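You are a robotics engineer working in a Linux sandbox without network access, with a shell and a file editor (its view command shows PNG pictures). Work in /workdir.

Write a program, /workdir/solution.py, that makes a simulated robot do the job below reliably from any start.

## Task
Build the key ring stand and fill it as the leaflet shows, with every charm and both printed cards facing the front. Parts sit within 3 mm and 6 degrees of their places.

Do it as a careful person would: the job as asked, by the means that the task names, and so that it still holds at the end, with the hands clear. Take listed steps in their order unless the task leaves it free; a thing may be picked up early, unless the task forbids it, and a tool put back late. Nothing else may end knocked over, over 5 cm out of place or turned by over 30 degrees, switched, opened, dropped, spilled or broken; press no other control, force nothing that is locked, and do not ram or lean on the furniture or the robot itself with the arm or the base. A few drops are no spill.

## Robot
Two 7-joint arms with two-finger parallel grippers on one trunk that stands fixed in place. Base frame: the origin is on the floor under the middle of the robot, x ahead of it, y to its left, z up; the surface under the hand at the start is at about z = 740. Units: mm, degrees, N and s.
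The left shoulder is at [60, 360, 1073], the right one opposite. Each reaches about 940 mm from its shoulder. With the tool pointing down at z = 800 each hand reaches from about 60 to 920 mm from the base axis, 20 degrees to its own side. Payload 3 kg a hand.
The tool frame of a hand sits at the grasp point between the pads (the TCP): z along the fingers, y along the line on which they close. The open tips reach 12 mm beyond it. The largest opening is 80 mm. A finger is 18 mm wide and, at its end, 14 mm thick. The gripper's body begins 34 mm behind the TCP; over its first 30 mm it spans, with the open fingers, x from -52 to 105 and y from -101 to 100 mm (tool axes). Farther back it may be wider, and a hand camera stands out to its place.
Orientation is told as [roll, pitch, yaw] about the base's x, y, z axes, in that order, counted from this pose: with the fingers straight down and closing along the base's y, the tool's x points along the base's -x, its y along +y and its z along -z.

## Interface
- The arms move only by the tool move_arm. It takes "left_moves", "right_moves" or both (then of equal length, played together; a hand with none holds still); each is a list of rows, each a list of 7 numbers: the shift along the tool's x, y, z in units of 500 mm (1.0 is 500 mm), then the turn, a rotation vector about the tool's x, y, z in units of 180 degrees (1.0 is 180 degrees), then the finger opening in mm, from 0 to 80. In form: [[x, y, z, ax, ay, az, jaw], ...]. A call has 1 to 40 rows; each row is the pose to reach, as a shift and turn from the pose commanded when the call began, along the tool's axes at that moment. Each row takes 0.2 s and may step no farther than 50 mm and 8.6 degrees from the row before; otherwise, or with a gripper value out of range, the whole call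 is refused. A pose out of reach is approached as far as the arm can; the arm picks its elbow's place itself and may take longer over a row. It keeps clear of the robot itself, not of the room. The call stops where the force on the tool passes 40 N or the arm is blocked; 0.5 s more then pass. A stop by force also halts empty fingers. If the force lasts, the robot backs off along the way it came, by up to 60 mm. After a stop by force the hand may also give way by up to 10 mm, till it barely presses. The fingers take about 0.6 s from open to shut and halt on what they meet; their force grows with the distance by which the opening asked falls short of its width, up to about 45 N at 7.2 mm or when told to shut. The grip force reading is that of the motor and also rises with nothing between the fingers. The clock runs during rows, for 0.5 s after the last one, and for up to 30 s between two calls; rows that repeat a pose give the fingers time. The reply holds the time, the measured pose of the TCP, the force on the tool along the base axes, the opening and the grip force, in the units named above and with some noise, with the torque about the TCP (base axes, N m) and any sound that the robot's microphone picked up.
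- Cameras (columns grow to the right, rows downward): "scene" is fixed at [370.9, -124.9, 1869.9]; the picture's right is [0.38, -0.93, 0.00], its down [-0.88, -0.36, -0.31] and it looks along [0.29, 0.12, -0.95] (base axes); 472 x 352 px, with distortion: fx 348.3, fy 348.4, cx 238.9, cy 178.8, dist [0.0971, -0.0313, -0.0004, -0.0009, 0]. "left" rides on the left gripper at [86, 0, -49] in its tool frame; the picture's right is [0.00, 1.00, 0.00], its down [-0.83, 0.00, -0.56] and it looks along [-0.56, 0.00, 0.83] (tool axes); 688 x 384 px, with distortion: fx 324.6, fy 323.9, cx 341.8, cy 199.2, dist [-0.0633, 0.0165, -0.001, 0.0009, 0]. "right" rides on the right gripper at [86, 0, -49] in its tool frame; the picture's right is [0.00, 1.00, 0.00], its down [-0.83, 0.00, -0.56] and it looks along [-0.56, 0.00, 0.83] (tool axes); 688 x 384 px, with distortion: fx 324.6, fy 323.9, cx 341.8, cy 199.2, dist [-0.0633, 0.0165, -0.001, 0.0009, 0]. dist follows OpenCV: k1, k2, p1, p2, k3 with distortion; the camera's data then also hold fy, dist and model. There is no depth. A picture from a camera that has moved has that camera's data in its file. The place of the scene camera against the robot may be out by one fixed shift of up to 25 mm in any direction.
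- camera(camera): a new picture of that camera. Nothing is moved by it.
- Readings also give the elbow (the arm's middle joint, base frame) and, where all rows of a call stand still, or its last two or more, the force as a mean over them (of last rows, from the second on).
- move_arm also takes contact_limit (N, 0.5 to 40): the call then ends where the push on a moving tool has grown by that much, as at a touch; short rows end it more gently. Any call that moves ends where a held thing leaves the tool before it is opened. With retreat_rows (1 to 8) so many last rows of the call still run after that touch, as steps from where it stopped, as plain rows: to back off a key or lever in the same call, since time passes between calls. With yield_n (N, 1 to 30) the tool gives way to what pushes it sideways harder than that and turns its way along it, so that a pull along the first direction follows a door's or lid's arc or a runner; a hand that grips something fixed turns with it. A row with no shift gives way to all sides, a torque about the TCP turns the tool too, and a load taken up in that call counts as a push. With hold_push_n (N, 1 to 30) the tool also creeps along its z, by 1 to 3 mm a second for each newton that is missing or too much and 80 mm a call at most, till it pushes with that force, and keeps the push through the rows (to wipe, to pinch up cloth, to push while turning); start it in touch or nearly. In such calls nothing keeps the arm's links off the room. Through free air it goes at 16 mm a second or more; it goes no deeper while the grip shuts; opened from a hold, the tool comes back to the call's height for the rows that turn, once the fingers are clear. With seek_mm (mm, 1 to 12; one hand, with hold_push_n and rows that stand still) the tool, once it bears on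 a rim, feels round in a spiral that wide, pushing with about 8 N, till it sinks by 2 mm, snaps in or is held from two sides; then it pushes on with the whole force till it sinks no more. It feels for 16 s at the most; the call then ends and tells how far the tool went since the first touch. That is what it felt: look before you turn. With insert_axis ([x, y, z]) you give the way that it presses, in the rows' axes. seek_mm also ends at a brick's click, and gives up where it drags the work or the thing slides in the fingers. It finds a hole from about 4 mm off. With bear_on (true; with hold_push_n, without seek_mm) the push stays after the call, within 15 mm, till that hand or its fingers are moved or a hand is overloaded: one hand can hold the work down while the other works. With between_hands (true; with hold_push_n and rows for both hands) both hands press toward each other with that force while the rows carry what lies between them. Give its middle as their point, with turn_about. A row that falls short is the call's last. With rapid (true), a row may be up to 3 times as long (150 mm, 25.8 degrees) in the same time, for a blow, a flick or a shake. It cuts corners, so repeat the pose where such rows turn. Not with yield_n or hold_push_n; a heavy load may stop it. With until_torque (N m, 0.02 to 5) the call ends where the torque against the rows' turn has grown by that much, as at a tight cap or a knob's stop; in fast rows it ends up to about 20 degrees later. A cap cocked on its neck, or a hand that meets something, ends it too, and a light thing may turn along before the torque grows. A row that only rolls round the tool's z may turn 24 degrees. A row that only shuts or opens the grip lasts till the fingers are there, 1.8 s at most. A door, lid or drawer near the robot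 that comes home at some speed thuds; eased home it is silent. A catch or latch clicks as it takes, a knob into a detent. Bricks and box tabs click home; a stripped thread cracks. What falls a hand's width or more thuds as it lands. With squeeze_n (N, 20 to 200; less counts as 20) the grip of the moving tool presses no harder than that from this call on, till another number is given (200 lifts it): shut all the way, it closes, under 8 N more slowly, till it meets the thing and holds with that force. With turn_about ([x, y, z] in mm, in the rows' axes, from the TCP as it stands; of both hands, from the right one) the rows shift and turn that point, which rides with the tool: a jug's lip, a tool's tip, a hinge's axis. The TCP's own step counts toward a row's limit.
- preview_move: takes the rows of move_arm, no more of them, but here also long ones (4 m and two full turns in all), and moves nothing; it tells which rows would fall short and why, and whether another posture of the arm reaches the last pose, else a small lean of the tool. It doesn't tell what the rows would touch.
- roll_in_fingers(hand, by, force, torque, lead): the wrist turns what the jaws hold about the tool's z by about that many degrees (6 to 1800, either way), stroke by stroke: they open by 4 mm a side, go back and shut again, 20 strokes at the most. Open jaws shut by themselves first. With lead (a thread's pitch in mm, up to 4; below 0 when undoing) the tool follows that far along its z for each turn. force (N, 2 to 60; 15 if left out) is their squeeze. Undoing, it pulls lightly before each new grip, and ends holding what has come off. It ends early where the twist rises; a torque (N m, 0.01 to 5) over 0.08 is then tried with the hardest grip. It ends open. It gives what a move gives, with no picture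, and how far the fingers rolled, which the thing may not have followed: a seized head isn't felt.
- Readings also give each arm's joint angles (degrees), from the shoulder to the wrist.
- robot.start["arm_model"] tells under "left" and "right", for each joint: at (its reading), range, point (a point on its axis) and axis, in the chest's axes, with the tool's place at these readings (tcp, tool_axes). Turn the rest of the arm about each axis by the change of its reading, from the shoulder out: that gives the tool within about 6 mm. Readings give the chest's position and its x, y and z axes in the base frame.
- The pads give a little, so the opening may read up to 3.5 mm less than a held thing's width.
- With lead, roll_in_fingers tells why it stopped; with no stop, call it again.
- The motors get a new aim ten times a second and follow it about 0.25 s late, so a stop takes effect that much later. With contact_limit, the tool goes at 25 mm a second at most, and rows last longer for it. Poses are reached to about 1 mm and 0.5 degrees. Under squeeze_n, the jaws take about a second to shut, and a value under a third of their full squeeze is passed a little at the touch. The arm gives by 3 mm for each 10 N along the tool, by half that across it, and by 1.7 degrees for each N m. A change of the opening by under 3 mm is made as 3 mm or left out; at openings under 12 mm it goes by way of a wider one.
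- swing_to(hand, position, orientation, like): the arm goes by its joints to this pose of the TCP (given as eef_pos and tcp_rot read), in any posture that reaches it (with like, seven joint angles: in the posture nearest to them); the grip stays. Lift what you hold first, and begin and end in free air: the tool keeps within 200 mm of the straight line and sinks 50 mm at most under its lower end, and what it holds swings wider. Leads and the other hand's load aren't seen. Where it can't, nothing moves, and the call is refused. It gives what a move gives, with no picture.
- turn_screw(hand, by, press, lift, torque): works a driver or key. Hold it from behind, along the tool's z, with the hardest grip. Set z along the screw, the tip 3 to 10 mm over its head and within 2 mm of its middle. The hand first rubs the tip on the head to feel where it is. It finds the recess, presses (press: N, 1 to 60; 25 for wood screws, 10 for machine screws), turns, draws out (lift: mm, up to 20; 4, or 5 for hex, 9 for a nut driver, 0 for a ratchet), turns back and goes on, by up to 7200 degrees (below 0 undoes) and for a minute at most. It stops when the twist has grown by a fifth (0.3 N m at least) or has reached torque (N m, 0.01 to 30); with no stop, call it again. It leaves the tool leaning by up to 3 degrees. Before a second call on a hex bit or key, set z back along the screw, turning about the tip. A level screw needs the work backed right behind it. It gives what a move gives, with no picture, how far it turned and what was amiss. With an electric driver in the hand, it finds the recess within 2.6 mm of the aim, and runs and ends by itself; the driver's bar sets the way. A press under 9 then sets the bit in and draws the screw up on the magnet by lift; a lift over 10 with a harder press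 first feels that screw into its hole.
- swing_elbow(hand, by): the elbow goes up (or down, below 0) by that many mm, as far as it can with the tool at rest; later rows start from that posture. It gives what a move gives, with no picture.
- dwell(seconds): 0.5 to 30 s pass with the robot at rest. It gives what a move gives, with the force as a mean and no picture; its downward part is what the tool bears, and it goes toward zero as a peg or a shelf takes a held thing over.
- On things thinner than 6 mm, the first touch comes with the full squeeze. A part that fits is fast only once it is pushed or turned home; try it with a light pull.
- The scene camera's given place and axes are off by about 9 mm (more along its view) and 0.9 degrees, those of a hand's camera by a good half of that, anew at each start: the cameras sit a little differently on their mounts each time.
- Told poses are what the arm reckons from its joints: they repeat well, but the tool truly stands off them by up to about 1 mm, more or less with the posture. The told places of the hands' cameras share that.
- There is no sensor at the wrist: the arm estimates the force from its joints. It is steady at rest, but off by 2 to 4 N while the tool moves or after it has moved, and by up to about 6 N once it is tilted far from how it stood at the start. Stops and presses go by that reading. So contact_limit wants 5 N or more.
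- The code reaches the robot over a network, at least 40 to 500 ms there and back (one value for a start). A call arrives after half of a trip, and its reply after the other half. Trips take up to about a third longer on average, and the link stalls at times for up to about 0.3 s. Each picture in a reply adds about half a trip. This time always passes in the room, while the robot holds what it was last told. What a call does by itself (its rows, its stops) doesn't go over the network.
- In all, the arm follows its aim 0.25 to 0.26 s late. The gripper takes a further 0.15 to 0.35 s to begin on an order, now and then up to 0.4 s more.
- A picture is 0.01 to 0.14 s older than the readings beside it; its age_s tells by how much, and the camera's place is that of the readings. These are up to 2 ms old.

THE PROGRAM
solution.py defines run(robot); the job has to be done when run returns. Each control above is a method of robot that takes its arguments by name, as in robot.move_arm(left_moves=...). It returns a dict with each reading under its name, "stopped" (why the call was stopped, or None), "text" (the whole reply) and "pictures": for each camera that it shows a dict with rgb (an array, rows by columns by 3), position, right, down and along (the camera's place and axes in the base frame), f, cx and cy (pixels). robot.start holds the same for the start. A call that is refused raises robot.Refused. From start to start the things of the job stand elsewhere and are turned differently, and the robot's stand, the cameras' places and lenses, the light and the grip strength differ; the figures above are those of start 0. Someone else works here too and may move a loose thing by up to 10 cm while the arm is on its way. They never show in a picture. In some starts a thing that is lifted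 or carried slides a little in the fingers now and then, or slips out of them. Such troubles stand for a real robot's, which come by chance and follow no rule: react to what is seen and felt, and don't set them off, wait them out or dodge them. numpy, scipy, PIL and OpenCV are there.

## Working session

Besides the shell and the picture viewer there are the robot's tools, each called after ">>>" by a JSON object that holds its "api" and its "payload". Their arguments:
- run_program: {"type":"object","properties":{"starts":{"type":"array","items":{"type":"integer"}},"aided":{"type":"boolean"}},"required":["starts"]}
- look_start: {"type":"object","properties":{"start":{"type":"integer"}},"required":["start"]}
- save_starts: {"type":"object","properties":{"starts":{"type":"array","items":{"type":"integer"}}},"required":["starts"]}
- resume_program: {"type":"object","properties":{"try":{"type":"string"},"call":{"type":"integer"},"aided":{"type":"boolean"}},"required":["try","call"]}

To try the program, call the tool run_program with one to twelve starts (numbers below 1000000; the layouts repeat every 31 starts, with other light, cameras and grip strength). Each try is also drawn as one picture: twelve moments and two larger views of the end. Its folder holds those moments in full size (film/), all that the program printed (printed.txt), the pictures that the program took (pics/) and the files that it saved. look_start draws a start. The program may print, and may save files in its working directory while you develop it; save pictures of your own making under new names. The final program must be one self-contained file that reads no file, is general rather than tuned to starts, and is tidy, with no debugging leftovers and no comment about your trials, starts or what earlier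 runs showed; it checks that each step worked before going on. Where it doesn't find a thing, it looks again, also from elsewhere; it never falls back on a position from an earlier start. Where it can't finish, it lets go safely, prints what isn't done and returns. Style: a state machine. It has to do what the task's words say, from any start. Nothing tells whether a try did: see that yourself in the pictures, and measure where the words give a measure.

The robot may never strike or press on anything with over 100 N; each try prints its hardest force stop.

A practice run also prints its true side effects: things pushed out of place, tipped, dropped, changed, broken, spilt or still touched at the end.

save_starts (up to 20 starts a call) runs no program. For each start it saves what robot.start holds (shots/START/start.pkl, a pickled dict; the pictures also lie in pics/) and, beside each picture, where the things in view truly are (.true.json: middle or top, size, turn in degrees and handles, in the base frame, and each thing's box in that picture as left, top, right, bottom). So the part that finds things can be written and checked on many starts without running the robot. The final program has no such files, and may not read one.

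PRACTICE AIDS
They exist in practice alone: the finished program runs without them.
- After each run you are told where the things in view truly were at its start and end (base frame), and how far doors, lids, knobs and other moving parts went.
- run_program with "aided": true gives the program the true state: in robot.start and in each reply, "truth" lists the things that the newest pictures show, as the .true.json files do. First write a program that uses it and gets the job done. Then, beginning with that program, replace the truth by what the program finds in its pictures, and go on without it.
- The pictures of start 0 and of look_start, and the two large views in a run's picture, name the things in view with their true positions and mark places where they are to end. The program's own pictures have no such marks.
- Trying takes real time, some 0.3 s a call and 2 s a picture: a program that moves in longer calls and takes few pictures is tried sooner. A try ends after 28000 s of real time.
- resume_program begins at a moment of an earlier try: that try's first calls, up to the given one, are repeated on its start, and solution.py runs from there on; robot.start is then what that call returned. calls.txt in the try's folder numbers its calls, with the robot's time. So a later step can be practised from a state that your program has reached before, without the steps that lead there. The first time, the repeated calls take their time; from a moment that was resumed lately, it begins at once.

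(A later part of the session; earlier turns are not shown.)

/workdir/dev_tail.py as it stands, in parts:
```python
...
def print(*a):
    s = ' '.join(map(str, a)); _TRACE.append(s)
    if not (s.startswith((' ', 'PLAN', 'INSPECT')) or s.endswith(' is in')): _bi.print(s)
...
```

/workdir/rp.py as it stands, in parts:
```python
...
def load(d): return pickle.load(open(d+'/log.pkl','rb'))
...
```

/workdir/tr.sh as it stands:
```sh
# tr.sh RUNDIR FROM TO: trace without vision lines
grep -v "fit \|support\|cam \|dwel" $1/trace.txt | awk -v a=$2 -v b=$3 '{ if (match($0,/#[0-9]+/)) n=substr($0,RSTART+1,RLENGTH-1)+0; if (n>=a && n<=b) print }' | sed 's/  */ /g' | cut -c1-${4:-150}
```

```bash
cd /workdir && sed -n 1,420p src/j_job.py
```

```text
# --------------------------------------------------------------------------- the state machine

LOOSE = [3, 3, 0.7, 0.15, 0.15, 1.0]             # doubts: mm along and degrees about x, y, z
FIXED = [4, 0.01, 0.01, 0.01, 0.01, 0.3]
ON_AN_EDGE = [2, 3, 1, 0.5, 2, 1]
IN_SEAT = [0.8, 0.8, 0.5, 0.3, 0.5, 0.3]
ASKEW = [1.5, 1.5, 3, 2, 2, 1]
IN_FINGERS = [0.6, 0.3, 0.6, 0.15, 0.3, 0.15]
SLID = [4, 0.3, 4, 0.15, 3, 0.15]
CAMERA = [4, 4, 8, 0.5, 0.5, 0.5]
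WELL_SEEN, IN_PLACE, SEATED = 0.65, 0.78, 0.55   # share of the edges that a good fit meets: afar, near by, in the stand
MOST_STEPS, MOST_SETBACKS, MOST_FAILURES, MOST_DRAGS, MOST_PUSHES = 800, 15, 30, 12, 24
SEARCH_SPOTS = np.array(list(itertools.product((600.0, 780.0), np.arange(-400, 401, 160.0))))
ALOFT = 1050.0                                   # over this height a hand is clear of everything
EMPTY = 0.25                                     # opening of shut fingers that hold nothing


class State(Enum):
    SURVEY = "survey"
    CHOOSE = "choose"
    TAKE = "take"
    DRAG = "drag"
    HOIST = "hoist"
    SET_IN = "set_in"
    CHECK = "check"
    RETREAT = "retreat"
    SEARCH = "search"
    RECOVER = "recover"
    PUSH = "push"
    PICK_UP = "pick_up"
    EXAMINE = "examine"
    REGRIP = "regrip"
    HAND_OVER = "hand_over"
    SET_DOWN = "set_down"
    INSPECT = "inspect"
    FINISH = "finish"


def lean_of(part):
    return CARD_LEAN if part.shape is KEY_RING else 0


def resting_height(part):
    return BOARD_Z - min(low[2] for low, _ in part.shape.bulk)


def levelled(part, place=None):
    """The pose of a part that stands flat on the board at this place, or at its own."""
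    place = part.pose if place is None else place
    return pose(*place[:2, 3], resting_height(part), yaw=heading(place))


class Job:
    """Each state is a method that does one step and names the next state."""

    def __init__(self, robot):
        self.arms = self.left, self.right = Arm(robot, "left"), Arm(robot, "right")
        self.refusal = robot.Refused
        self.parts, self.seats = [], []
        self.missing, self.failed, self.rack_shifts = [], [], []
        self.base = self.rack = self.board = self.table = None
        self.site = self.plan = self.relay = self.just_found = None
        self.setbacks = self.drags = self.pushes = self.tries_to_leave = 0

    def run(self):
        state, steps = State.SURVEY, itertools.count()
        while state is not None:
            try:
                state = getattr(self, state.value)() if next(steps) != MOST_STEPS else State.FINISH
            except (Trouble, self.refusal) as trouble:
                state = self.after_trouble(state, trouble)
        undone = [seat.label for seat in self.seats or leaflet(None) if seat.part is None]
        print("not done: " + ", ".join(undone) if undone else "the stand is built and filled")

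    def after_trouble(self, state, trouble):
        """A held part gets a second try and is then put back; an empty hand draws back and plans anew."""
        print(f"{state.value}: {trouble}")
        self.setbacks += 1
        plan = self.plan
        if "blocked" in str(trouble):
            for arm in self.arms:
                arm.lift_elbow()
        if state is State.FINISH:
            self.tries_to_leave += 1
            return State.FINISH if self.tries_to_leave < 3 else None
        if state is State.SURVEY:
            return State.SURVEY if self.setbacks < 4 else State.FINISH
        if state in (State.CHOOSE, State.INSPECT) or self.setbacks > MOST_SETBACKS:
            return State.FINISH
        if state in (State.CHECK, State.RECOVER):
            return state
        if not plan.part.held:
            self.failed.append(plan.key)
            plan.part.misses += state is State.PICK_UP
            return State.CHOOSE if state is State.RETREAT else State.RETREAT
        if plan.arm.gap < EMPTY:
            return State.RECOVER
        plan.attempts += 1
        if state in (State.PICK_UP, State.EXAMINE, State.REGRIP, State.HAND_OVER, State.SET_DOWN):
            return State.REGRIP if plan.attempts < 3 else State.SET_DOWN
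        if plan.attempts == 1 and plan.part.shape in CARDS:
            return State.EXAMINE
        if plan.attempts == 2:
            self.failed.append(plan.key)
            plan.seat = plan.part.origin
        return State.SET_IN if plan.attempts < 5 else State.SET_DOWN

    # ---- getting about

    def travel(self, arm, goal, jaw=None):
        """Brings the arm to the goal, with the other one out of its way."""
        holding = self.held_by(arm) is not None
        self.park(self.other(arm))
        if arm.jams > 1 or (not holding and (abs(arm.joints[2]) > 33 or lies_low(arm.aim) or lies_low(goal))):
            self.park(arm)
        if not holding and lies_low(goal) and not arm.swing(raised(goal, OVER_LOW)):
            raise Trouble("the hand cannot get down so low")
        arm.move(*plan_route(arm, self.parts, goal, arm.gap if holding else max(arm.gap, jaw or 0)), jaw=jaw)

    def rise(self, arm):
        """Brings the arm up into free air; from an awkward posture it goes by the joints."""
        if arm.aim[2, 3] > ALOFT:
            return
        low = lies_low(arm.aim)
        if low and arm.jams < 2:
            arm.move((raised(arm.aim, OVER_LOW), CAREFUL))
        if not ((low or arm.jams > 1) and arm.swing(arm.rest)):
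            arm.move(*plan_route(arm, self.parts, tool(640, 240 * arm.sign, ALOFT + 10), arm.gap))

    def park(self, arm):
        """Going by the joints also undoes the elbow's creeping sideways as the wrist turns to and fro."""
        if distance_between(arm.aim, arm.rest) > 20:
            self.rise(arm)
            if not arm.swing(arm.rest):
                arm.move((arm.rest, FAST))

    def other(self, arm):
        return self.right if arm is self.left else self.left

    def held_by(self, arm):
        return next((part for part in self.parts if part.carrier is arm.grasp), None)

    def family(self, part):
        return [other for other in self.parts if other.rides_on(part)]

    # ---- measuring

    def add(self, *arguments, **named):
        self.parts.append(Part(*arguments, **named))
        return self.parts[-1]

    def measure(self, picture, root):
        """Fits a loose thing and what stands on it anew; tells whether it is still about where it was."""
        before = root.local
        if root.shape is RAIL and tilt(before) > 4:
            doubt = ON_AN_EDGE
        else:
            doubt, root.local = LOOSE, levelled(root)
        fit([picture], self.parts, {root: doubt})
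        self.just_found = None
        if support([picture], self.parts, self.family(root), play=1.0) >= IN_PLACE - 0.15 * root.refound:
            root.refound = 0
            return True
        root.local = before
        self.missing = [part for part in self.loose() if part.shape is root.shape]
        return False

    def loose(self):
        """The things on the board that are still needed."""
        return [part for part in self.parts if part.carrier is None and not part.fallen
                and (part.shape in (BASE, RAIL) or len(self.family(part)) > 1)]

    def refit(self, picture, part, near, far):
        """Fits a part that has some play, near where it was and farther off; returns how good either fit is.

        The second one is kept only if it is plainly the better.
        """
        before, qualities, places = part.local, [], []
        seen = self.family(part) if part.shape is None else [part]
        for doubt, search in ((near, False), (far, True)):
            part.local = before
            fit([picture], self.parts, {part: doubt}, search=search)
            qualities.append(support([picture], self.parts, seen))
            places.append(part.local)
        part.local = places[qualities[1] > qualities[0] + 0.15]
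        return qualities

    def seen_pose(self, picture, part):
        """Where one picture shows a part that stands in a seat, and how well."""
        nominal = part.local
        quality = max(self.refit(picture, part, IN_SEAT, ASKEW))
        seen, part.local = part.pose, nominal
        return seen, quality

    def locate(self, pictures, part, region, last_known=False):
        """Searches the region for a missing thing, perhaps at its last place first; tells whether it was found."""
        others = [other.pose for other in self.parts if other.shape is part.shape and other not in self.missing]
        before = part.local

        def free(place):
            return not any((np.abs((inv(other) @ place)[:2, 3]) < (20, 200)).all() for other in others)

        def guesses():
            if last_known:
                yield levelled(part), IN_PLACE
            for guess in candidates(pictures, PATTERNS[part.shape], region, 5):
                yield guess, WELL_SEEN

        for guess, enough in guesses():
            if free(guess) and settle(pictures, self.parts, part, guess) >= enough and free(part.pose):
                self.missing.remove(part)
                return True
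        part.local = before
        return False

    # ---- states

    def survey(self):
        """Looks over the table, calibrates both cameras on the kit, and finds every part."""
        pictures = {arm: [] for arm in self.arms}
        shift = (0, 35, -35)[self.setbacks % 3]
        for x, aside, z, yaw in ((540, 270, 1040, 0), (690, 175, 1010, 50), (690, 175, 1010, -20),
                                 (690, 175, 1010, -90), (690, 175, 1010, -160)):
            paths = {}
            for arm in self.arms:
                goal, arm.jaw = tool(x + shift, aside * arm.sign - 25, z - shift / 2, yaw=yaw * arm.sign), 14
                paths[arm] = arm.path((goal, FAST)) + [goal]
            drive(paths)
            for arm in self.arms:
                pictures[arm].append(arm.look())
        self.parts = []
        self.base = self.add("base", BASE, np.eye(4))
        for guess in candidates(sum(pictures.values(), []), PATTERNS[BASE], KIT_AREA, 5):
            for arm in self.arms:
                self.base.local, arm.mount = guess, arm.told_mount
                fit(pictures[arm], self.parts, {self.base: [4, 4, 0.3, 0.05, 0.05, 1.5]}, CAMERA)
            if settle(pictures[self.right], self.parts, self.base, self.base.local) >= WELL_SEEN:
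                break
        else:
            raise Trouble("the base is not to be seen")
        self.find_kit(pictures)
        for arm in self.arms:
            roots = {part: LOOSE for part in self.parts if part.shape in (BASE, HOLDER, RACK)}
            for root in roots:
                root.local = levelled(root)
            if overhang(self.board, [self.base.pose])[0] > 16:
                roots[self.base] = ASKEW
            fit(pictures[arm], self.parts, roots, CAMERA, search=False)
        self.tell_colours(pictures[self.left])
        self.table = self.add("table", TABLE, RACK_TO_TABLE @ pose(*self.rack.pose[:3, 3]))
        fit(pictures[self.left], self.parts, {self.table: FIXED, self.board: LOOSE})
        self.left.wall = self.table.pose[1, 3]
        self.site = building_site(self.base, self.board, self.parts, self.left)
        self.seats = leaflet(self.base)
        return State.CHOOSE

    def find_kit(self, pictures):
        holder = self.add("parts holder", HOLDER, np.eye(4))
        for y in (90, 20):
            self.add("side", SIDE, pose(0, y), holder)
        self.add("post", POST, pose(0, -60, yaw=90), holder)
        self.rack = self.add("card rack", RACK, np.eye(4))
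        cards = [("sign", SIGN, 0), ("price card", PRICE_CARD, 0)] + 12 * [("key ring", KEY_RING, CARD_LEAN)]
        for (name, shape, lean), (x, y, _) in zip(cards, RACK_SLOTS):
            self.add(name, shape, pose(x, y, 2), self.rack, lean)
        self.missing = [holder, self.rack, *(self.add("rail", RAIL, np.eye(4)) for _ in STEPS)]
        for part in list(self.missing):
            order = self.arms if part is self.rack else self.arms[::-1]
            if not any(self.locate(pictures[arm], part, KIT_AREA) for arm in order):
                raise Trouble(f"the {part.name} is not to be seen")
        self.board = self.add("board", BOARD, levelled(self.rack) @ RACK_TO_BOARD)

    def tell_colours(self, pictures):
        """Names each key ring after the colour of its card; there are three of each."""
        rings = [part for part in self.parts if part.shape is KEY_RING]
        colours = [face_colour(pictures, self.parts, ring) for ring in rings]
        if any(colour is None for colour in colours):
            raise Trouble("not every key ring is to be seen")
        names = [name for name in CARD_COLOURS for _ in STEPS]
        misfit = np.linalg.norm(np.array(colours)[:, None] - [CARD_COLOURS[name] for name in names], axis=2)
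        for ring, index in zip(rings, linear_sum_assignment(misfit ** 2)[1]):
            ring.name = names[index]

    def due(self):
        """The empty seats that wait for no other."""
        return [seat for seat in self.seats
                if seat.part is None and all(earlier.part or earlier.put_off for earlier in seat.after)]

    def choose(self):
        """Picks the next errand; a card that cannot be had for now is put off."""
        due = self.due()
        if not due:
            return State.INSPECT
        if self.base_is_caught():
            due = [min(due, key=lambda seat: seat.pose[0, 3] if seat.wants == "side" else np.inf)]
        self.plan = next(filter(None, self.plans(due)), None)
        if self.plan is None:
            seat = next((seat for seat in due if not seat.put_off), due[0])
            if seat.put_off or seat.wants in ("side", "post", "rail"):
                raise Trouble(f"no way to put in the {seat.label}")
            print(f"the {seat.label} has to wait")
            seat.put_off = True
            return State.CHOOSE
        if not self.plan.part.fallen:
            return State.TAKE
        if self.plan.part is not self.just_found:
            return State.RECOVER
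        return State.PUSH if isinstance(self.plan, Push) else State.PICK_UP

    def plans(self, due):
        """Plans for the next errand, the most direct kind first; None where there is none of a kind."""
        def best(options):
            return best_plan(self.parts, options, self.failed)

        def rescues(parts):
            for part in parts:
                yield best(transfers(self.arms, [part], [seat for seat in due if seat.wants == part.name]))
                yield best(pick_ups(self.arms, self.parts, part))
                yield part.shape in CARDS and best(scoops(self.arms, self.parts, part))

        offered = {seat: self.offered_for(seat) for seat in due}
        tidy = {seat: [part for part in parts if not part.fallen] for seat, parts in offered.items()}
        fallen = [part for part in self.parts if part.fallen and any(part in parts for parts in offered.values())]
        cards = [part for part in fallen if part.shape in CARDS]
        yield len(self.family(self.base)) == 2 and self.plan_for_base(4, 10)
        yield from rescues(part for part in fallen if part.misses < 2)
        for name, seat in {seat.wants: seat for seat in due}.items():
            yield best(transfers(self.arms, tidy[seat], [seat for seat in due if seat.wants == name]))
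            outside = [part for part in tidy[seat] if part.root is not self.base]
            yield best(transfers(self.arms, outside, halfway([seat])))
        yield any(tidy.values()) and self.plan_for_base(2.5, 6)
        yield any(part.root is self.rack for parts in tidy.values() for part in parts) and self.drag_rack(-35, 0)
        yield from (best(transfers(self.arms, parts, [None])) for parts in tidy.values())
        if self.pushes < MOST_PUSHES:
            yield from (best(pushes(self.arms, self.parts, card, self.rack, self.table.pose[0, 3])) for card in cards)
        yield from map(self.plan_for_room, cards)
        yield from rescues(part for part in fallen if part.misses >= 2)

    def base_is_caught(self):
        return overhang(self.board, [self.base.pose])[0] > 16 and self.base.pose[0, 3] < self.site[0] - 12

    def plan_for_base(self, degrees, distance):
        """The base is turned to face the robot and drawn near."""
        (x, y), yaw = self.base.pose[:2, 3], heading(self.base.pose)
        if abs(yaw) < degrees and np.linalg.norm(self.site - (x, y)) < distance:
            return None
        if self.base_is_caught():
            return self.drag_base([level_way((x, y, yaw), (x + 40, y, yaw))])
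        return self.drag_base(ways_to_site(self.base, self.board, self.parts, self.site))

    def plan_for_room(self, card):
        """The rack is drawn aside to make room for the hand at a card that lies at its end."""
        return 0 < self.rack.pose[1, 3] - RACK_END - card.middle[1] < 70 and self.drag_rack(0, 28)

    def drag_rack(self, dx, dy):
        """A card near its middle serves as a handle; each shift is made only once."""
        if (dx, dy) in self.rack_shifts:
            return None
        self.rack_shifts.append((dx, dy))
        (x, y), yaw = self.rack.pose[:2, 3], heading(self.rack.pose)
        cards = sorted(self.family(self.rack)[1:], key=lambda card: abs(np.cross(card.local[:3, 3], (dx, dy, 0))[2]))
        return plan_drag(self.arms, self.parts, cards[:6], [level_way((x, y, yaw), (x + dx, y + dy, yaw))])

    def drag_base(self, ways):
        """A side or a rail serves as a handle."""
        handles = [part for part in self.family(self.base) if part.shape in (SIDE, RAIL)]
        plan = plan_drag(self.arms, self.parts, handles, ways) if self.drags < MOST_DRAGS else None
        self.drags += plan is not None
        return plan

    def offered_for(self, seat):
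        """The parts that could go into a seat; one that waits in the stand for a new grip comes first."""
        seated = [other.part for other in self.seats]
        offered = [part for part in self.parts if part.name == seat.wants and part not in seated]
        return [part for part in offered if part.root is self.base] or offered

    def take(self):
        """Looks at the part from close by, grips it and, unless it is a handle, lifts it out."""
        plan = self.plan
        arm, part, planned = plan.arm, plan.part, plan.taking
        self.travel(arm, backed_off(planned, 30), jaw=plan.opening)
        picture = arm.look()
        if not self.measure(picture, part.root):
            return State.SEARCH
        if distance_between(plan.taking, planned) > 5 or angle_between(plan.taking, planned) > 3:
            return State.CHOOSE
        target = plan.taking
        firm = part if part.shape in (SIDE, POST, RAIL) else part.carrier
        if firm.carrier is not None:
            target = self.seen_pose(picture, firm)[0] @ inv(firm.pose) @ target
        part.origin = self.place_of(part)
        self.close_on(plan, target)
        if plan.drag:
            return State.HOIST if part.root is self.base and self.base_is_caught() else State.DRAG
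        self.book(plan, target)
        arm.move((raised(target, SEAT_DEPTH + HOVER), SLOW))
        return State.SET_IN if plan.seat else State.REGRIP

    def close_on(self, plan, target):
        arm, play = plan.arm, 1.35 + plan.part.fallen * plan.grip.width / 4
        entry = plan.entry if plan.sweep else target
        arm.move((backed_off(entry, 20), CAREFUL), (entry, SLOW))
        arm.move(jaw=0)
        if plan.sweep:
            arm.move(*((place, CREEP) for place in plan.sweep[1:]), (raised(target, 4), CREEP))
        if arm.gap < EMPTY or abs(arm.gap + 0.65 - plan.grip.width) > play:
            raise Trouble(f"the fingers did not close on the {plan.part.name}")

    def book(self, plan, target):
        """From now on the part counts as held by the plan's arm, whose fingers have shut near the target."""
        local = inv(plan.grip.pose)
        local[[0, 2], 3] += (inv(plan.arm.pose) @ target)[[0, 2], 3]
        plan.arm.grasp.local = np.eye(4)
        plan.part.put(local, plan.arm.grasp)
        self.plan = replace(plan, turn=0)

    def place_of(self, part):
        """A seat that stands for the place where a part is now."""
        label = f"{part.name} in its former place"
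        if part.carrier is None:
```

```bash
cd /workdir && sed -n 420,795p src/j_job.py; cat rp.py
```

```text
        if part.carrier is None:
            return Seat(label, part.name, levelled(part))
        return Seat(label, part.name, part.local @ tipped(-part.lean), Seat(label, "", None, part=part.carrier))

    def drag(self):
        """Slides a carrier over the board by the part that stands in it, a stretch at a time."""
        arm, carrier, way = self.plan.arm, self.plan.part.root, self.plan.drag
        square, gap = inv(levelled(carrier)) @ arm.aim, arm.gap
        hold, twisted = raised(square, 2), False
        while way and arm.gap < gap + 10:
            count = 2 if twisted else 4
            place, way = way[:count][-1], way[count:]
            if arm.margin(place @ hold) < 0:
                break
            arm.move((place @ hold, SLOW))
            carrier.local = place
            if twisted or arm.gap > gap + 0.6:
                self.follow_twist(arm, carrier, square, arm.gap - gap)
                hold, twisted = inv(carrier.pose) @ arm.aim, arm.gap > gap + 0.6
            if np.linalg.norm(arm.force[:2]) > 12:
                break
        return self.end_drag(arm, carrier)

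    def hoist(self):
        """Feet that hang over the board's edge would catch on it: the handle, canted in its slot, lifts them."""
        arm, start = self.plan.arm, self.plan.arm.aim
        foot = pose(*self.plan.part.pose[:3, 3]) @ pose(z=-SEAT_DEPTH / 2)
        canted = foot @ pose(pitch=7.5) @ inv(foot) @ start
        shift = self.plan.drag[-1] @ inv(self.base.pose)
        arm.move((canted, CREEP), (raised(canted, 5), CREEP), (shift @ raised(canted, 5), SLOW), (shift @ start, CREEP))
        self.base.local = self.plan.drag[-1]
        return self.end_drag(arm, self.base)

    def end_drag(self, arm, carrier):
        self.let_go(self.plan)
        if self.measure(arm.look(), carrier):
            return State.CHOOSE
        self.missing = self.loose()
        return State.SEARCH

    def follow_twist(self, arm, carrier, hold, pried):
        """A dragged thing lags behind by as much as it pries the fingers open; a picture tells which way."""
        picture, results = arm.look(), []
        for way in (1, -1):
            carrier.local = levelled(carrier, arm.pose @ pose(yaw=way * (1.5 + 3.1 * max(pried, 0))) @ inv(hold))
            fit([picture], self.parts, {carrier: [4, 4, 1, 0.5, 0.5, 2]})
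            results.append((support([picture], self.parts, [carrier], play=1.0), carrier.local))
        carrier.local = levelled(carrier, max(results, key=lambda result: result[0])[1])

    def let_go(self, plan, by=30):
        plan.arm.move(jaw=max(plan.opening, min(plan.arm.gap + 5, 80)))
        plan.arm.move((backed_off(plan.arm.aim, by), CAREFUL))

    def set_in(self):
        """Carries the held part over its seat, measures both, feels the part in and lets it go."""
        arm, part, seat = self.plan.arm, self.plan.part, self.plan.seat
        host, before = seat.host and seat.host.part, seat.pose
        self.travel(arm, raised(seat.pose @ inv(arm.grasp.local @ part.local), seat.depth + HOVER))
        picture = self.look_holding(arm)
        if host and not self.measure(picture, host.root):
            return State.SEARCH
        if distance_between(seat.pose, before) > 5:
            return State.SET_IN
        target = self.seen_pose(picture, host)[0] @ seat.local if host and host.carrier else seat.pose
        unmoved, slid = self.refit(picture, arm.grasp, IN_FINGERS, SLID)
        if part.shape in CARDS and not self.plan.examined and unmoved < max(0.62, slid - 0.07):
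            return State.EXAMINE
        if part.shape not in CARDS and max(unmoved, slid) < IN_PLACE:
            near = arm.grasp.local
            if find_in_fingers(picture, self.parts, part, 12) < max(unmoved, slid) + 0.1:
                arm.grasp.local = near
        if not self.feel_in(arm, target @ inv(arm.grasp.local @ part.local), seat):
            raise Trouble(f"the {seat.label} does not go in")
        part.put(seat.local, host, lean_of(part))
        self.let_go(self.plan)
        return State.CHECK

    def look_holding(self, arm, *watched):
        picture = arm.look(*watched)
        if self.plan.part.held and self.plan.arm.gap < EMPTY:
            raise Trouble(f"the {self.plan.part.name} is gone from the fingers")
        return picture

    def feel_in(self, arm, goal, seat):
        """Lowers the part a little past the rim, circles there until it sinks, and pushes it home."""
        def height():
            return arm.pose[2, 3] - goal[2, 3]

        arm.move((raised(goal, seat.depth + 2.5), SLOW))
        aim = pose(*(arm.aim - arm.pose)[:2, 3] / 2) @ goal
        pressing = raised(aim, seat.depth - 5.5)
        arm.move((pressing, CREEP))
        for radius in self.plan.handling.circles:
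            if seat.depth - 3.8 < height() < seat.depth + 2:
                drive({arm: [pose(yaw=angle) @ pose(radius) @ pose(yaw=-angle) @ pressing
                             for angle in range(0, 361, 45)] + [pressing]})
        if height() <= seat.depth - 3.8:
            for push in (2.5, 6) if not seat.drop else (-seat.drop,):
                arm.move((raised(aim, -push), CREEP))
                if height() < 2:
                    break
            may_have_slid = self.plan.attempts or self.plan.part.shape in CARDS
            if height() < seat.drop + 2.5 or (may_have_slid and height() < seat.depth / 2):
                arm.move((raised(aim, height() - 0.3), SLOW))
                return True
        arm.move((raised(aim, seat.depth + HOVER), SLOW))
        return False

    def check(self):
        """Makes sure from a picture that the part sits in its seat; for a card only one from the front will do."""
        arm, part, seat = self.plan.arm, self.plan.part, self.plan.seat
        if seat is part.origin and part.root is not self.base:
            return State.CHOOSE
        at_a_glance = part.shape not in CARDS and self.astray(arm.look(), [part]) == []
        if not at_a_glance and self.astray(self.front_view(arm, part.middle[2]), [part]):
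            return State.RECOVER
        self.tick_off(seat, part)
        return State.CHOOSE

    def tick_off(self, seat, part):
        if seat in self.due():
            seat.part = part
            print(f"{seat.label} is in")

    def front_view(self, arm, height):
        """A picture of the stand from the front that shows what is at this height."""
        view = levelled(self.base) @ tool(-170, 0, max(230, height - DECK_Z + 130), pitch=-25)
        self.travel(arm, arm.within_reach(view))
        return arm.look()

    def astray(self, picture, parts):
        """Those parts of the stand that the picture does not show in their seats."""
        self.measure(picture, self.base)
        sights = [(part, *self.seen_pose(picture, part)) for part in parts]
        return [part for part, seen, quality in sights if quality < SEATED
                or distance_between(seen, part.pose) > 3.5 or angle_between(seen, part.pose) > 5]

    def retreat(self):
        """Takes an empty hand back from whatever it met; a part that was not between the fingers is looked for."""
        missed = self.plan.arm.jaw == 0 and not self.plan.drag
        self.let_go(self.plan)
        return State.RECOVER if missed else State.CHOOSE

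    def search(self):
        """Looks for things that are no longer where they were, first near those places, then all over."""
        pictures, sought = [], list(self.missing)
        holding = self.plan.arm if self.held_by(self.plan.arm) else None
        for attempt, (back, aside, yaw) in enumerate(((50, 0, 0), (0, 60, -90), (120, 120, -45), (120, -120, 0))):
            seen_from = []
            for x, y in sorted((part.pose[:2, 3] for part in self.missing), key=lambda place: place[1]):
                if all(abs(y - other) > 150 for other in seen_from):
                    seen_from.append(y)
                    arm = holding or (self.left if y > -100 else self.right)
                    view = tool(x - back, y + aside * arm.sign, 1080 if holding else 1030, yaw=yaw * arm.sign)
                    self.travel(arm, arm.within_reach(view))
                    pictures.append(self.look_holding(arm))
            for part in list(self.missing):
                near = np.clip(part.pose[:2, 3] + [[-130], [130]], *KIT_AREA)
                self.locate(pictures, part, near if attempt < 2 else KIT_AREA, last_known=True)
            if not self.missing:
                self.just_found = None
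                for part in sought:
                    part.refound += 1
                return State.SET_IN if holding else State.CHOOSE
        raise Trouble(f"the {self.missing[0].name} is not to be found")

    def recover(self):
        """Looks for a fallen part: where it was last, where it came from and was to go, and then all over."""
        part = self.plan.part
        seats = [seat for seat in (part.origin, self.plan.seat) if seat and seat.host]
        expected = [seat.pose @ tipped(lean_of(part)) for seat in seats] + [part.pose]
        last, origin = part.middle[:2], part.origin.pose[:2, 3]
        back = np.clip(origin - last, -40, 40) if part.held else 0
        part.put(part.pose, None, fallen=True)
        others, seen_from = [other for other in self.parts if other is not part], []
        for spot in (last + back, origin, *(place[:2, 3] for place in expected), *SEARCH_SPOTS):
            if all(np.linalg.norm(spot - other) > 70 for other in seen_from):
                seen_from.append(spot)
                if self.find_near(spot, part, others, expected):
                    break
        else:
            print(f"the {part.name} is not to be found")
            self.parts = others
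            return State.CHOOSE
        self.just_found = part
        if isinstance(self.plan, Push) and np.linalg.norm(part.middle[:2] - last) > 0.7 * self.plan.length:
            self.failed.append(self.plan.key)
        for seat, place in zip(seats, expected):
            right_way_round = part.shape not in CARDS or angle_between(place, part.pose) < 30
            if part.shape.coincide(place, part.pose, 4) and right_way_round:
                part.put(seat.local, seat.host.part, lean_of(part))
                self.tick_off(seat, part)
        return State.CHOOSE

    def find_near(self, spot, part, others, expected):
        """Looks at a spot from four sides; tells whether the fallen part lies there."""
        arm, size, pictures = self.left if spot[1] > -100 else self.right, np.ptp(part.shape.points, axis=0).max(), []
        part.local = pose(z=-ENDLESS)
        for yaw in (65, -20, -105, -190):
            view = arm.within_reach(tool(*spot, 940 if size < 150 else 1000, yaw=yaw * arm.sign))
            while view[2, 3] < ALOFT and room(obstacles(others), [view], 14)[0] < 20:
                view = arm.within_reach(raised(view, 15))
            self.travel(arm, view, jaw=14)
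            pictures.append(arm.look())
        self.measure_around(pictures, others)
        reach = 100 + size / 2
        region = np.array([[*(spot - reach), TABLE_Z - 12], [*(spot + reach), 1000]])
        found = find_fallen(pictures, self.parts, part, region, expected) >= WELL_SEEN
        if found and part.shape in CARDS:
            face_forward(part, sum(lettering(picture, self.parts, part) for picture in pictures))
        return found

    def measure_around(self, pictures, parts):
        """Fits anew what the pictures show of the loose things; one that has been knocked away is sought."""
        roots = [part for part in parts if part.carrier is None]
        for root in roots:
            standing = root.shape in PATTERNS and not root.fallen
            if standing and 0 < support(pictures, parts, [root], 1.0, 400) < WELL_SEEN:
                self.missing = [root]
                self.locate(pictures, root, np.clip(root.pose[:2, 3] + [[-130], [130]], *KIT_AREA), last_known=True)
            elif root.shape in (BASE, HOLDER, RACK):
                root.local = levelled(root)
        fit(pictures, parts, {root: FIXED if root is self.table else LOOSE for root in roots}, search=False)

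    def push(self):
        """Feels for the floor behind a card, and slides the card along with the finger tips."""
        plan, self.just_found = self.plan, None
        arm, start, end = plan.arm, plan.sweep[0], plan.sweep[-1]
        self.pushes, plan.part.misses = self.pushes + 1, 0
        self.travel(arm, raised(start, 30), jaw=plan.opening)
        arm.look()
        arm.move((raised(start, 5), SLOW), (raised(start, -3.5), CREEP))
        felt = arm.pose[2, 3] - start[2, 3]
        skim = 0.6 if start[2, 3] > RACK_TOP - 4 else -0.3     # tips that rub on the rack would take it along
        height, back = felt + skim if felt > -2.3 else 0.0, pose(*(6 * unit((start - end)[:3, 3])))
        arm.move((raised(start, height), CREEP), (raised(end, height), SLOW))
        plan.part.local = back @ end @ inv(start) @ plan.part.local
        arm.move((back @ raised(end, 4), SLOW), (back @ raised(end, 30), CAREFUL))
        return State.RECOVER

    def pick_up(self):
        """Takes a fallen part as it lies."""
        plan, self.just_found = self.plan, None
        target = plan.taking
        self.travel(plan.arm, backed_off(plan.entry, 45 if lies_low(target) else 30), jaw=plan.opening)
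        plan.arm.look()
        self.close_on(plan, target)
        self.book(plan, target)
        plan.arm.move((raised(target, SEAT_DEPTH + HOVER), SLOW))
        return State.EXAMINE if plan.part.shape in CARDS else State.REGRIP

    def examine(self):
        """Shows both faces of a held card to the other camera, to tell its place in the fingers and its front."""
        arm, part = self.plan.arm, self.plan.part
        looker, shown = self.other(arm), MEETING @ tool(y=60 * arm.sign, roll=-50 * arm.sign)
        view = tool(pitch=-30, yaw=90 * arm.sign)
        view[:3, 3] = apply(shown, np.array([0, 0, 30])) - apply(view @ looker.mount, np.array([0, 0, 190]))
        self.park(looker)
        self.rise(arm)
        counts, places, colours = 0, [], []
        for spin in (0, 180):
            if not (arm.swing(shown @ pose(yaw=spin)) and (spin or looker.swing(view))):
                raise Trouble(f"the {part.name} cannot be shown to the other hand")
            picture = self.look_holding(looker, arm)
            find_in_fingers(picture, self.parts, part, 96)
            if support([picture], self.parts, [part], play=1.0) < WELL_SEEN:
                raise Trouble(f"the {part.name} is not to be made out in the fingers")
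            counts = counts + lettering(picture, self.parts, part)
            places.append(to_vector(arm.grasp.local))
            colours.append(face_colour([picture], self.parts, part))
        arm.grasp.local = from_vector(np.mean(places, axis=0))
        face_forward(part, counts)
        if part.shape is KEY_RING and all(colour is not None for colour in colours):
            self.sort_out(part, np.mean(colours, axis=0))
        self.plan.examined = True
        looker.move((backed_off(view, 60), FAST))
        return State.REGRIP

    def sort_out(self, ring, colour):
        """What was picked up may be a neighbour that the fallen key ring knocked out; the two then swap names."""
        misfit = {name: np.linalg.norm(colour - usual) for name, usual in CARD_COLOURS.items()}
        name = min(misfit, key=misfit.get)
        alike = [part for part in self.family(self.rack) if part.name == name]
        if alike and misfit[name] < misfit[ring.name] / 2.5:
            other = min(alike, key=lambda part: distance_between(part.pose, ring.origin.pose))
            ring.name, other.name = name, ring.name
            ring.origin, other.origin = self.place_of(other), ring.origin
            other.put(other.pose, None, fallen=True)

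    def regrip(self):
        """Goes on to the seat if the grip allows that; otherwise the other hand is to take the part over."""
        plan, part = self.plan, self.plan.part
        plan = self.plan = replace(plan, grip=Grip(inv(part.pose) @ plan.arm.pose, plan.grip.width, 0))
        due = [seat for seat in self.due() if seat.wants == part.name] or [part.origin]
        for seats in (due, halfway(due)):
            setting = best_plan(self.parts, settings(plan, seats), self.failed)
            if setting:
                self.plan = replace(setting, attempts=plan.attempts, examined=plan.examined)
                self.book(self.plan, plan.arm.pose)
                self.park(self.other(plan.arm))
                if plan.arm.aim[2, 3] > ALOFT:
                    seated = setting.seat.pose @ setting.grip.pose
                    plan.arm.swing(plan.arm.within_reach(raised(seated, MEETING[2, 3] - seated[2, 3])))
                return State.SET_IN
        self.relay = plan_hand_over(plan, self.arms, self.parts, due + halfway(due), self.failed)
        if self.relay is None or len(self.failed) > MOST_FAILURES:
            raise Trouble(f"no way to grip the {part.name} anew")
        return State.HAND_OVER

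    def hand_over(self):
        """Both hands meet in free air, and the empty one takes the part from the other."""
        giving, taking = self.plan, self.relay
        self.failed.append(taking.key)
        self.park(taking.arm)
        self.rise(giving.arm)
        for place in meetings(giving, taking):
            aside = pose(y=STAND_OFF * giving.arm.sign) @ place @ giving.hold
            if giving.arm.swing(aside) and taking.arm.swing(place @ backed_off(taking.hold, STAND_OFF)):
                break
        else:
            raise Trouble(f"the hands cannot meet at the {giving.part.name}")
        giving.arm.move((place @ giving.hold, CAREFUL))
        try:
            taking.arm.move((backed_off(taking.taking, 30), CAREFUL), jaw=taking.opening)
            self.look_holding(taking.arm, giving.arm)
            target = taking.taking
            self.close_on(taking, target)
            self.book(replace(taking, attempts=giving.attempts), target)
        finally:
            self.let_go(taking if self.plan is giving else giving, STAND_OFF)
        return State.REGRIP

    def inspect(self):
        """Looks the finished stand over from the front; a card that is not in its seat after all is sought again."""
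        doubted = [seat.part for seat in self.seats]
        for height in (DECK_Z, DECK_Z + 200):
            doubted = self.astray(self.front_view(self.left, height), doubted)
        for seat in self.seats:
            if seat.part in doubted and seat.part.shape in CARDS and self.setbacks < MOST_SETBACKS:
                self.plan, seat.part = replace(self.plan, part=seat.part, seat=seat), None
                self.setbacks += 4
                return State.RECOVER
        for part in doubted:
            print(f"a {part.name} may not be fully home")
        return State.FINISH

    def set_down(self):
        """Lays a part that is held in a way that leads nowhere on a free spot, to take it anew from there."""
        arm, part = self.plan.arm, self.plan.part
        hold, solids = inv(arm.pose) @ part.pose, obstacles(self.parts, arm)
        height = 4 + max(apply(hold, part.shape.points)[:, 2].max(), 12)
        spots = [self.board.pose @ tool(x, y, height, yaw=yaw)
                 for x in range(-110, 111, 20) for y in range(-380, 381, 40) for yaw in (0, 90)]
        spots = [spot for spot in spots if arm.margin(spot) > 10]
        spot = spots[room(solids, [raised(spot, 15) for spot in spots], 80, [(hold, part.shape.bulk)]).argmax()]
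        self.rise(arm)
        self.travel(arm, raised(spot, HOVER))
        arm.move((spot, CREEP))
        part.put(part.pose, None, fallen=True)
        self.let_go(self.plan)
        return State.RECOVER

    def finish(self):
        if self.plan and self.plan.part.held:
            self.set_down()
        for arm in self.arms:
            self.park(arm)


def run(robot):
    Job(robot).run()
# offline replay of a logged run with the current sources
from devlib import *
def load(d): return pickle.load(open(d+'/log.pkl','rb'))
exec(open('/workdir/dev_tail.py').read().split('_fit, _support = fit')[0].replace("globals().items()","list(globals().items())"))
import builtins;print=builtins.print
class Dummy:
    Refused=KeyError
    def __init__(s,start): s.start=start
def job_at(L,call):
    job=Job(Dummy(L['log'][0][2]));_restore(job,L['snaps'][call]);return job
def reply(L,call): return L['log'][call-L['offset']][2]
def picture(L,job,call):
    side=L['log'][call-L['offset']][1]['camera'];arm=job.left if side=='left' else job.right
    for c in range(call,L['offset'],-1):
        if L['log'][c-L['offset']][0]!='camera': arm.read(reply(L,c));break
    return Picture(reply(L,call)['pictures'][side],arm)
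def resurvey(L):
    """survey with the current sources from the logged pictures"""
    class Rep:
        Refused=KeyError
        def __init__(s): s.start=L['log'][0][2];s.i=0
        def __getattr__(s,name):
            def f(**k):
                while True:
                    s.i+=1;n,a,r=L['log'][s.i]
                    if n==name: return r
            return f
    job=Job(Rep());job.survey();return job
def gam(im,g=.7): return (255*(im/255.)**g).astype(np.uint8)
def both(p,parts,s,crop=None,only=None):
    a=overlay(p,parts,s=s,crop=crop,only=only);r=overlay(p,parts,s=s,crop=crop,only=[Part('',SIDE,pose(z=1e5))])
    return gam(np.hstack([r,a]) if a.shape[1]<=900 else np.vstack([r,a]))
restore=_restore;snapshot=_snapshot
def last_pictures(L,job,c,n=4):
    cs=[k for k in range(L['offset']+1,c+1) if L['log'][k-L['offset']][0]=='camera'][-n:]
    return [picture(L,job,k) for k in cs]
class Replay:
    """returns the logged replies, by kind, from a call on"""
    Refused=KeyError
    def __init__(s,L,call): s.L,s.i,s.start=L,call-L['offset'],L['log'][0][2]
    def __getattr__(s,name):
        def f(**k):
            while True:
                s.i+=1;n,a,r=s.L['log'][s.i]
                if n==name: return r
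        return f
def replay_job(L,call):
    job=Job(Replay(L,call));_restore(job,L['snaps'][call]);return job
```

```bash
cd /workdir && cat runs/049_start228/printed.txt | head -60; python - <<'E'
from rp import *
L=load('runs/049_start228')
print(sorted(L['snaps']))
E
sh tr.sh runs/049_start228 86 125 170
```

```text
set_in: stopped in row 4 (right hand): the held thing left the tool; the commanded pose is now the measured one
FOUND side fallen [ 751. -388.  775.] x [ 1.    0.08 -0.03] z [ 0.08 -1.    0.  ]
hand_over: the hands cannot meet at the side
hand_over: the hands cannot meet at the side
hand_over: the hands cannot meet at the side
the side is not to be found
FOUND side fallen [ 795. -300.  802.] x [1. 0. 0.] z [-0.  0.  1.]
choose: no way to put in the right side
not done: right side, rail 1, rail 2, rail 3, sign, price card, white key ring in row 1, red key ring in row 1, yellow key ring in row 1, blue key ring in row 1, red key ring in row 2, red key ring in row 3, white key ring in row 3, white key ring in row 2, blue key ring in row 2, blue key ring in row 3, yellow key ring in row 3, yellow key ring in row 2
END 713.7
[25, 44, 66, 83, 102, 269]
 #87 138s move r n5 [ 793.8 -300.2 809.2] e [ 0.5 -0.1 0.2 0.1 0.2 -0. ] F [-0.1 0.3 1.1] gap 23.8 0.1 
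 #88 140s move r n1 [ 793.6 -300.3 808.9] e [ 0.3 -0.2 -0.1 -0.2 -0.2 -0.1] F [-0.2 0.1 -0.7] gap 8.8 32.9 
 #89 142s move r n5 [ 793.3 -300.5 836.4] e [ 0. -0.4 -0.6 -0.2 -0.2 -0.1] F [-0.7 -0.8 -1. ] gap 8.8 33.3 
 [set_in]
 #90 143s move r n14 [ 786.4 -291. 926.5] e [ 130.7 -198.2 89.7 -0.2 -0.2 2.2] F [-0.7 -0.3 0.8] gap 0.0 25.0 stopped in row 4 (right hand): the held thing left the tool;
set_in: stopped in row 4 (right hand): the held thing left the tool; the commanded pose is now the measured one
 [recover]
 #91 146s move r n10 [ 795.7 -299.8 940.2] e [ 0.3 0.3 0.2 -0.1 0. -0. ] F [ 0.1 -1.2 -0.3] gap 14.0 0.1 
 #94 150s move r n12 [ 795.4 -299.8 940. ] e [0. 0.3 0. 0. 0. 0.3] F [ 0.5 -1.1 -0.2] gap 14.0 0.1 
 #97 155s move r n12 [ 795.6 -300.8 940.2] e [ 0.2 -0.7 0.2 -0.1 -0.1 -0.1] F [-0.2 -0.5 -0.6] gap 14.0 0.1 
 #100 160s move r n12 [ 795.2 -299.6 939.8] e [-0.2 0.5 -0.2 0.1 -0.1 0.1] F [ 0.9 -1.4 0.7] gap 14.0 0.1 
FOUND side fallen [ 751. -388. 775.] x [ 1. 0.08 -0.03] z [ 0.08 -1. 0. ]
 [choose]
PLAN @102 right side -> free [ 733. -371. 785.] [-0.03 -0.01 -1. ] [-17. 9. 15.] [-0. -1. 0.] 54.0
 [pick_up]
 #103 176s move r n5 [ 733.9 -370.7 815.6] e [-0.3 -0.3 0.2 0. 0.1 0.1] F [ 0.1 0.2 -0.1] gap 65.5 0.1 
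 #106 180s move r n5 [ 733.3 -370.7 785. ] e [ 0.1 -0.1 -0.4 0. 0.1 0.1] F [ 0.1 -1.1 0.2] gap 65.5 0.0 
 #107 181s move r n1 [ 733.3 -370.6 785.2] e [ 0.1 -0. -0.2 0.1 -0. 0.1] F [-0.1 -1.2 0.2] gap 53.2 33.1 
 #108 183s move r n5 [ 733.1 -370.6 813.4] e [-0.1 -0. -0. 0. 0.1 0.1] F [ 0.4 -1. 0.1] gap 53.2 33.2 
 [regrip]
PLAN @108 left side -> free [46. 0. -1.] [-0.5 0. 0.87] 9.0
 [hand_over]
 #109 190s move r n25 [ 640.1 -239.6 1060.7] e [ 0.1 0.4 0.7 -0.1 -0. 0.5] F [ 1.4 -0.3 -0.8] gap 53.2 33.3 
hand_over: the hands cannot meet at the side
 [regrip]
PLAN @109 left side -> free [46. 0. -1.] [-0.5 0. 0.87] 9.0
 [hand_over]
hand_over: the hands cannot meet at the side
 [regrip]
PLAN @109 left side -> free [ 30. 0. -13.] [-0.71 0. 0.71] 9.0
 [hand_over]
hand_over: the hands cannot meet at the side
 [set_down]
 #110 206s move r n13 [ 759.7 -409.9 782.4] e [ 0.5 0.6 0.3 -0.1 0.1 -0. ] F [ 0. -0.5 1.4] gap 53.2 32.2 
 #111 208s move r n8 [ 760.7 -410.8 781.4] e [ 1.5 -0.3 15.3 -0.2 -0.2 -0.1] F [-11.6 -0.3 29. ] gap 53.2 32.7 
 #112 210s move r n1 [ 761.2 -411.4 781.6] e [ 2. -0.9 15.5 -0.1 -0.2 -0.1] F [-0.2 -0.4 1.4] gap 66.1 0.1 
 #113 211s move r n3 [ 759.1 -410.4 795.9] e [-0.1 0. -0.2 0.1 0.1 -0.1] F [ 0.4 -0.1 0.8] gap 66.1 0.0 
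 [recover]
 #114 216s move r n21 [ 742.2 -427.7 939.9] e [-0. 0. -0.1 -0.2 0.1 0.5] F [ 0.8 -0.4 -1.3] gap 52.8 33.0 
 #117 221s move r n12 [ 742.5 -428. 940. ] e [ 0.3 -0.3 0. 0.2 0.1 -0. ] F [ 0.9 -0.8 -0.1] gap 52.8 33.0 
 #120 226s move r n12 [ 741.8 -427.2 939.9] e [-0.4 0.5 -0.1 -0.3 0. 0.1] F [ 0.4 -1.3 -1.4] gap 52.8 32.9 
 #123 230s move r n12 [ 742.9 -427.8 940.1] e [ 0.7 -0.1 0.1 0.2 0. -0.3] F [-0.1 -0.1 -1.8] gap 52.8 32.8 
```

```bash
cd /workdir && sed -n 1,102p src/b_kit.py && cat devlib.py | head -40
```

```text
# ------------------------------------------------------------------------------------- the kit
# The frame of the stand lies in the middle of the base's top, x to the back and y to the left.
# A part has its origin where it meets the rim of its seat; a rail has it on its top.

TABLE_Z, BOARD_Z = 740.0, 749.0
DECK_Z = BOARD_Z + 20          # top of the base and of the parts holder
SEAT_DEPTH = 12.0              # of every slot and hole
STEPS = ((-48.0, 14.0), (0.0, 42.0), (48.0, 70.0))     # x and height, from the front
COLUMNS = {"yellow": 85.5, "blue": 28.5, "red": -28.5, "white": -85.5}
CARD_COLOURS = {"yellow": (0.50, 0.41, 0.09), "blue": (0.21, 0.33, 0.46),
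                "red": (0.66, 0.18, 0.16), "white": (0.36, 0.34, 0.30)}
RACK_TOP, RACK_END = BOARD_Z + 19, 128.0
RACK_ROWS = (-112.5, -37.5, 37.5, 112.5)
RACK_COLUMNS = (-96.0, -32.0, 32.0, 96.0)


def slot(x, y, across, along, heights=(-SEAT_DEPTH, 0)):
    return box((x - across / 2, x + across / 2), (y - along / 2, y + along / 2), heights)


TABLE = Shape([box((0, 900), (-1300, 0), (-30, 0))], spacing=6.0,        # counted from its front left corner
              lumps=[box((0, 900), (0, 100), (-TABLE_Z, 1500)),          # the wall, and the door in it
                     box((-900, 0), (-25, 100), (-TABLE_Z, 1500))])
BOARD = Shape([box(165, 439, (TABLE_Z - BOARD_Z, 0))], spacing=2.0)     # the whole kit is laid out on it
GROUND = (TABLE, BOARD)
BASE = Shape([box(102, 125, (-20, 0))],
             [slot(0, 85, 81, 10), slot(0, -85, 81, 10), slot(82, 0, 17, 17), slot(-88, 0, 3.2, 61.5)])
BASE_FEET = np.array(list(itertools.product((-82.0, 82.0), (-105.0, 105.0), [-20.0])))
SIDE = Shape([box(40, 4.5, (-SEAT_DEPTH, 0))]
             + [box((max(x - 24, -68), min(x + 24, 68)), 4.5, (0, top)) for x, top in STEPS]
             + [box((x - 6, x + 6), 4.5, (top, top + 7)) for x, top in STEPS]
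             + [box((x - 4, x + 4), 2.5, (top + 7, top + 9)) for x, top in STEPS], spacing=2.0)
POST = Shape([box(8, 8, (-10, 158)), box(8, 68, (158, 176))], [slot(0, 0, 2.8, 131, (164, 174.5))],
             [slot(0, 0, 5.4, 134, (174.5, 176))], lumps=[box(6, 6, (-SEAT_DEPTH, -10))], spacing=2.0)
RAIL = Shape([box(13, 120, (-24, 0))], [slot(0, y, 2.8, 47, (-SEAT_DEPTH, -1.5)) for y in COLUMNS.values()],
             [slot(0, y, 5.2, 50, (-1.5, 0)) for y in COLUMNS.values()])
SIGN = Shape([box(1, 65, (-SEAT_DEPTH, 43))], spacing=2.0)
PRICE_CARD = Shape([box(1, 30, (-SEAT_DEPTH, 24))], spacing=2.0)
KEY_RING = Shape([box(1, 23, (-SEAT_DEPTH, 54))], lumps=[box((-10, -1), 11, (4, 26))], spacing=2.0)     # with its charm
CARDS = {SIGN: (55, 22, 34), PRICE_CARD: (24, 6, 17), KEY_RING: (18, 43, 51)}     # half width and heights of the print
HOLDER = Shape([box(60, 115, (-20, 0))], [slot(0, 90, 81, 10), slot(0, 20, 81, 10), slot(0, -60, 17, 17)])
RACK_SLOTS = [(RACK_ROWS[3], 50, 131.5), (RACK_ROWS[3], -85, 61.5),
              *((x, y, 47.5) for x in RACK_ROWS[:3] for y in RACK_COLUMNS)]
RACK = Shape([box((x - 11, x + 11), RACK_END, (-19, 0)) for x in RACK_ROWS] + [box(112.5, RACK_END, (-19, -13))],
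             [slot(x, y, 3.2, length, (-10, 0)) for x, y, length in RACK_SLOTS])


def tipped(lean):
    """Tips a part forward about its foot."""
    return pose(z=-SEAT_DEPTH, pitch=-lean) @ pose(z=SEAT_DEPTH)


class Part:
    """A thing that lies loose (no carrier), sits in another thing, or is held by an arm."""

    def __init__(self, name, shape, local, carrier=None, lean=0.0):
        self.name, self.shape = name, shape
        self.origin = None     # the seat or place that it was last taken from
        self.misses = 0        # tries that failed to take it as it lies
        self.refound = 0       # searches that found it since it was last made out from close by
        self.put(local, carrier, lean)

    def put(self, local, carrier, lean=0.0, fallen=False):
        """lean is how far the part tips forward in its slot until the fingers right it."""
        self.local, self.carrier, self.lean, self.fallen = local @ tipped(lean), carrier, lean, fallen

    @property
    def upright(self):
        return self.pose @ tipped(-self.lean)

    @property
    def pose(self):
        return self.local if self.carrier is None else self.carrier.pose @ self.local

    @property
    def middle(self):
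        return apply(self.pose, self.shape.middle)

    @property
    def held(self):
        return self.carrier is not None and self.carrier.shape is None

    def rides_on(self, other):
        carrier = self.carrier
        return self is other or carrier is other or (isinstance(carrier, Part) and carrier.rides_on(other))

    @property
    def root(self):
        return self.carrier.root if isinstance(self.carrier, Part) else self


def hand_boxes(gap):
    """The room that a hand takes up, in its tool frame."""
    half = gap / 2
    fingers = [box(width, sorted((side * half, side * (half + thickness))), height)
               for side in (-1, 1)
               for width, thickness, height in ((9, 14, (-7, 12)), (10.5, 20, (-19, -7)), (10.5, 24, (-34, -19)))]
    return [*fingers, box(19, 101, (-107, -34)), box((-52, -30), 17, (-80, -44)),
            box((76, 106), 14, (-80, -49)), box((19, 91), 9, (-100, -62)),
            box(44, 44, (-260, -108)), box(26, (-90, 101), (-150, -107))]


import pickle,glob,json,time,sys,re
import numpy as np,cv2
np.set_printoptions(precision=2,suppress=True,linewidth=170)
for _f in sorted(glob.glob('/workdir/src/[a-y]_*.py')): exec(compile(open(_f).read(),_f,'exec'))
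class FakeArm:
    def __init__(s,side,st,gap=12):
        s.side=side;s.calibration=np.eye(4);s.gap=gap
        s.mount=inv(tool(*st[side+'_eef_pos'],*st[side+'_tcp_rot']))@told_pose(st['pictures'][side])
def loadlog(path,skip=0):
    log=pickle.load(open(path,'rb'));A={s:FakeArm(s,log[0]) for s in('left','right')}
    return [Picture(r['pictures'][s],A[s]) for r in log[skip:] for s in A if s in r.get('pictures',{})],A
def overlay(p,parts,s=2,only=None,crop=None):
    im=cv2.resize(p.rgb.clip(0,255).astype(np.uint8),None,fx=s,fy=s,interpolation=cv2.INTER_CUBIC);occ=p.occluders(parts)
    off=np.arange(-3,3.1,.5)
    for part in only or parts:
        e=Edges(p,part,occ);st=e.strength(off);m,w=nearest_peaks(st,off,np.zeros(len(st)),1.)
        for q,ok in zip(e.pixels,(abs(m)<1)&(w>.15)):
            cv2.circle(im,tuple(np.round(((q+.5)*s-.5)*16).astype(int).tolist()),12,(0,255,0) if ok else (255,0,255),-1,cv2.LINE_AA,4)
    if crop: im=im[int(crop[1]*s):int(crop[3]*s),int(crop[0]*s):int(crop[2]*s)]
    return im
def save(n,im): cv2.imwrite(n,np.ascontiguousarray(im[:,:,::-1]) if im.ndim==3 else im)
def tile(ims,c=2):
    ims=list(ims)+[ims[0]*0]*(-len(ims)%c)
    return np.vstack([np.hstack(ims[i:i+c]) for i in range(0,len(ims),c)])
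def truth(start):
    T={}
    for f in glob.glob(f'/workdir/shots/{start%31}/pics/*.true.json'):
        for t in json.load(open(f))['things']: T[(t['name'],tuple(t['centre']))]=t
    return list(T.values())
def ortho(p,frame,w,h,s=2):
    g=np.stack(np.meshgrid(np.arange(-w*s,w*s)/s,np.arange(-h*s,h*s)/s,indexing='xy'),-1);g=np.concatenate([g,0*g[...,:1]],-1)
    px,ok=p.project(apply(frame,g));return (sample(p.rgb,px,cv2.INTER_CUBIC)*ok[...,None]).clip(0,255).astype(np.uint8)
def calibrated(st,run='011'):
    P,A=loadlog(f'runs/{run}_start{st}/log.pkl',1)
    t=[t for t in truth(st) if 'stand base' in t['name']][0]
    for side in A:
        base=Part('base',BASE,pose(t['centre'][0],t['centre'][1],DECK_Z,yaw=t['yaw']+90))
        Q=[p for p in P if p.arm.side==side]
        for k in (1,0): fit(Q,[base],{base:[4,4,.3,.05,.05,1.5]},[4,4,8,.5,.5,.5],search=k)
    return P,A,base
```

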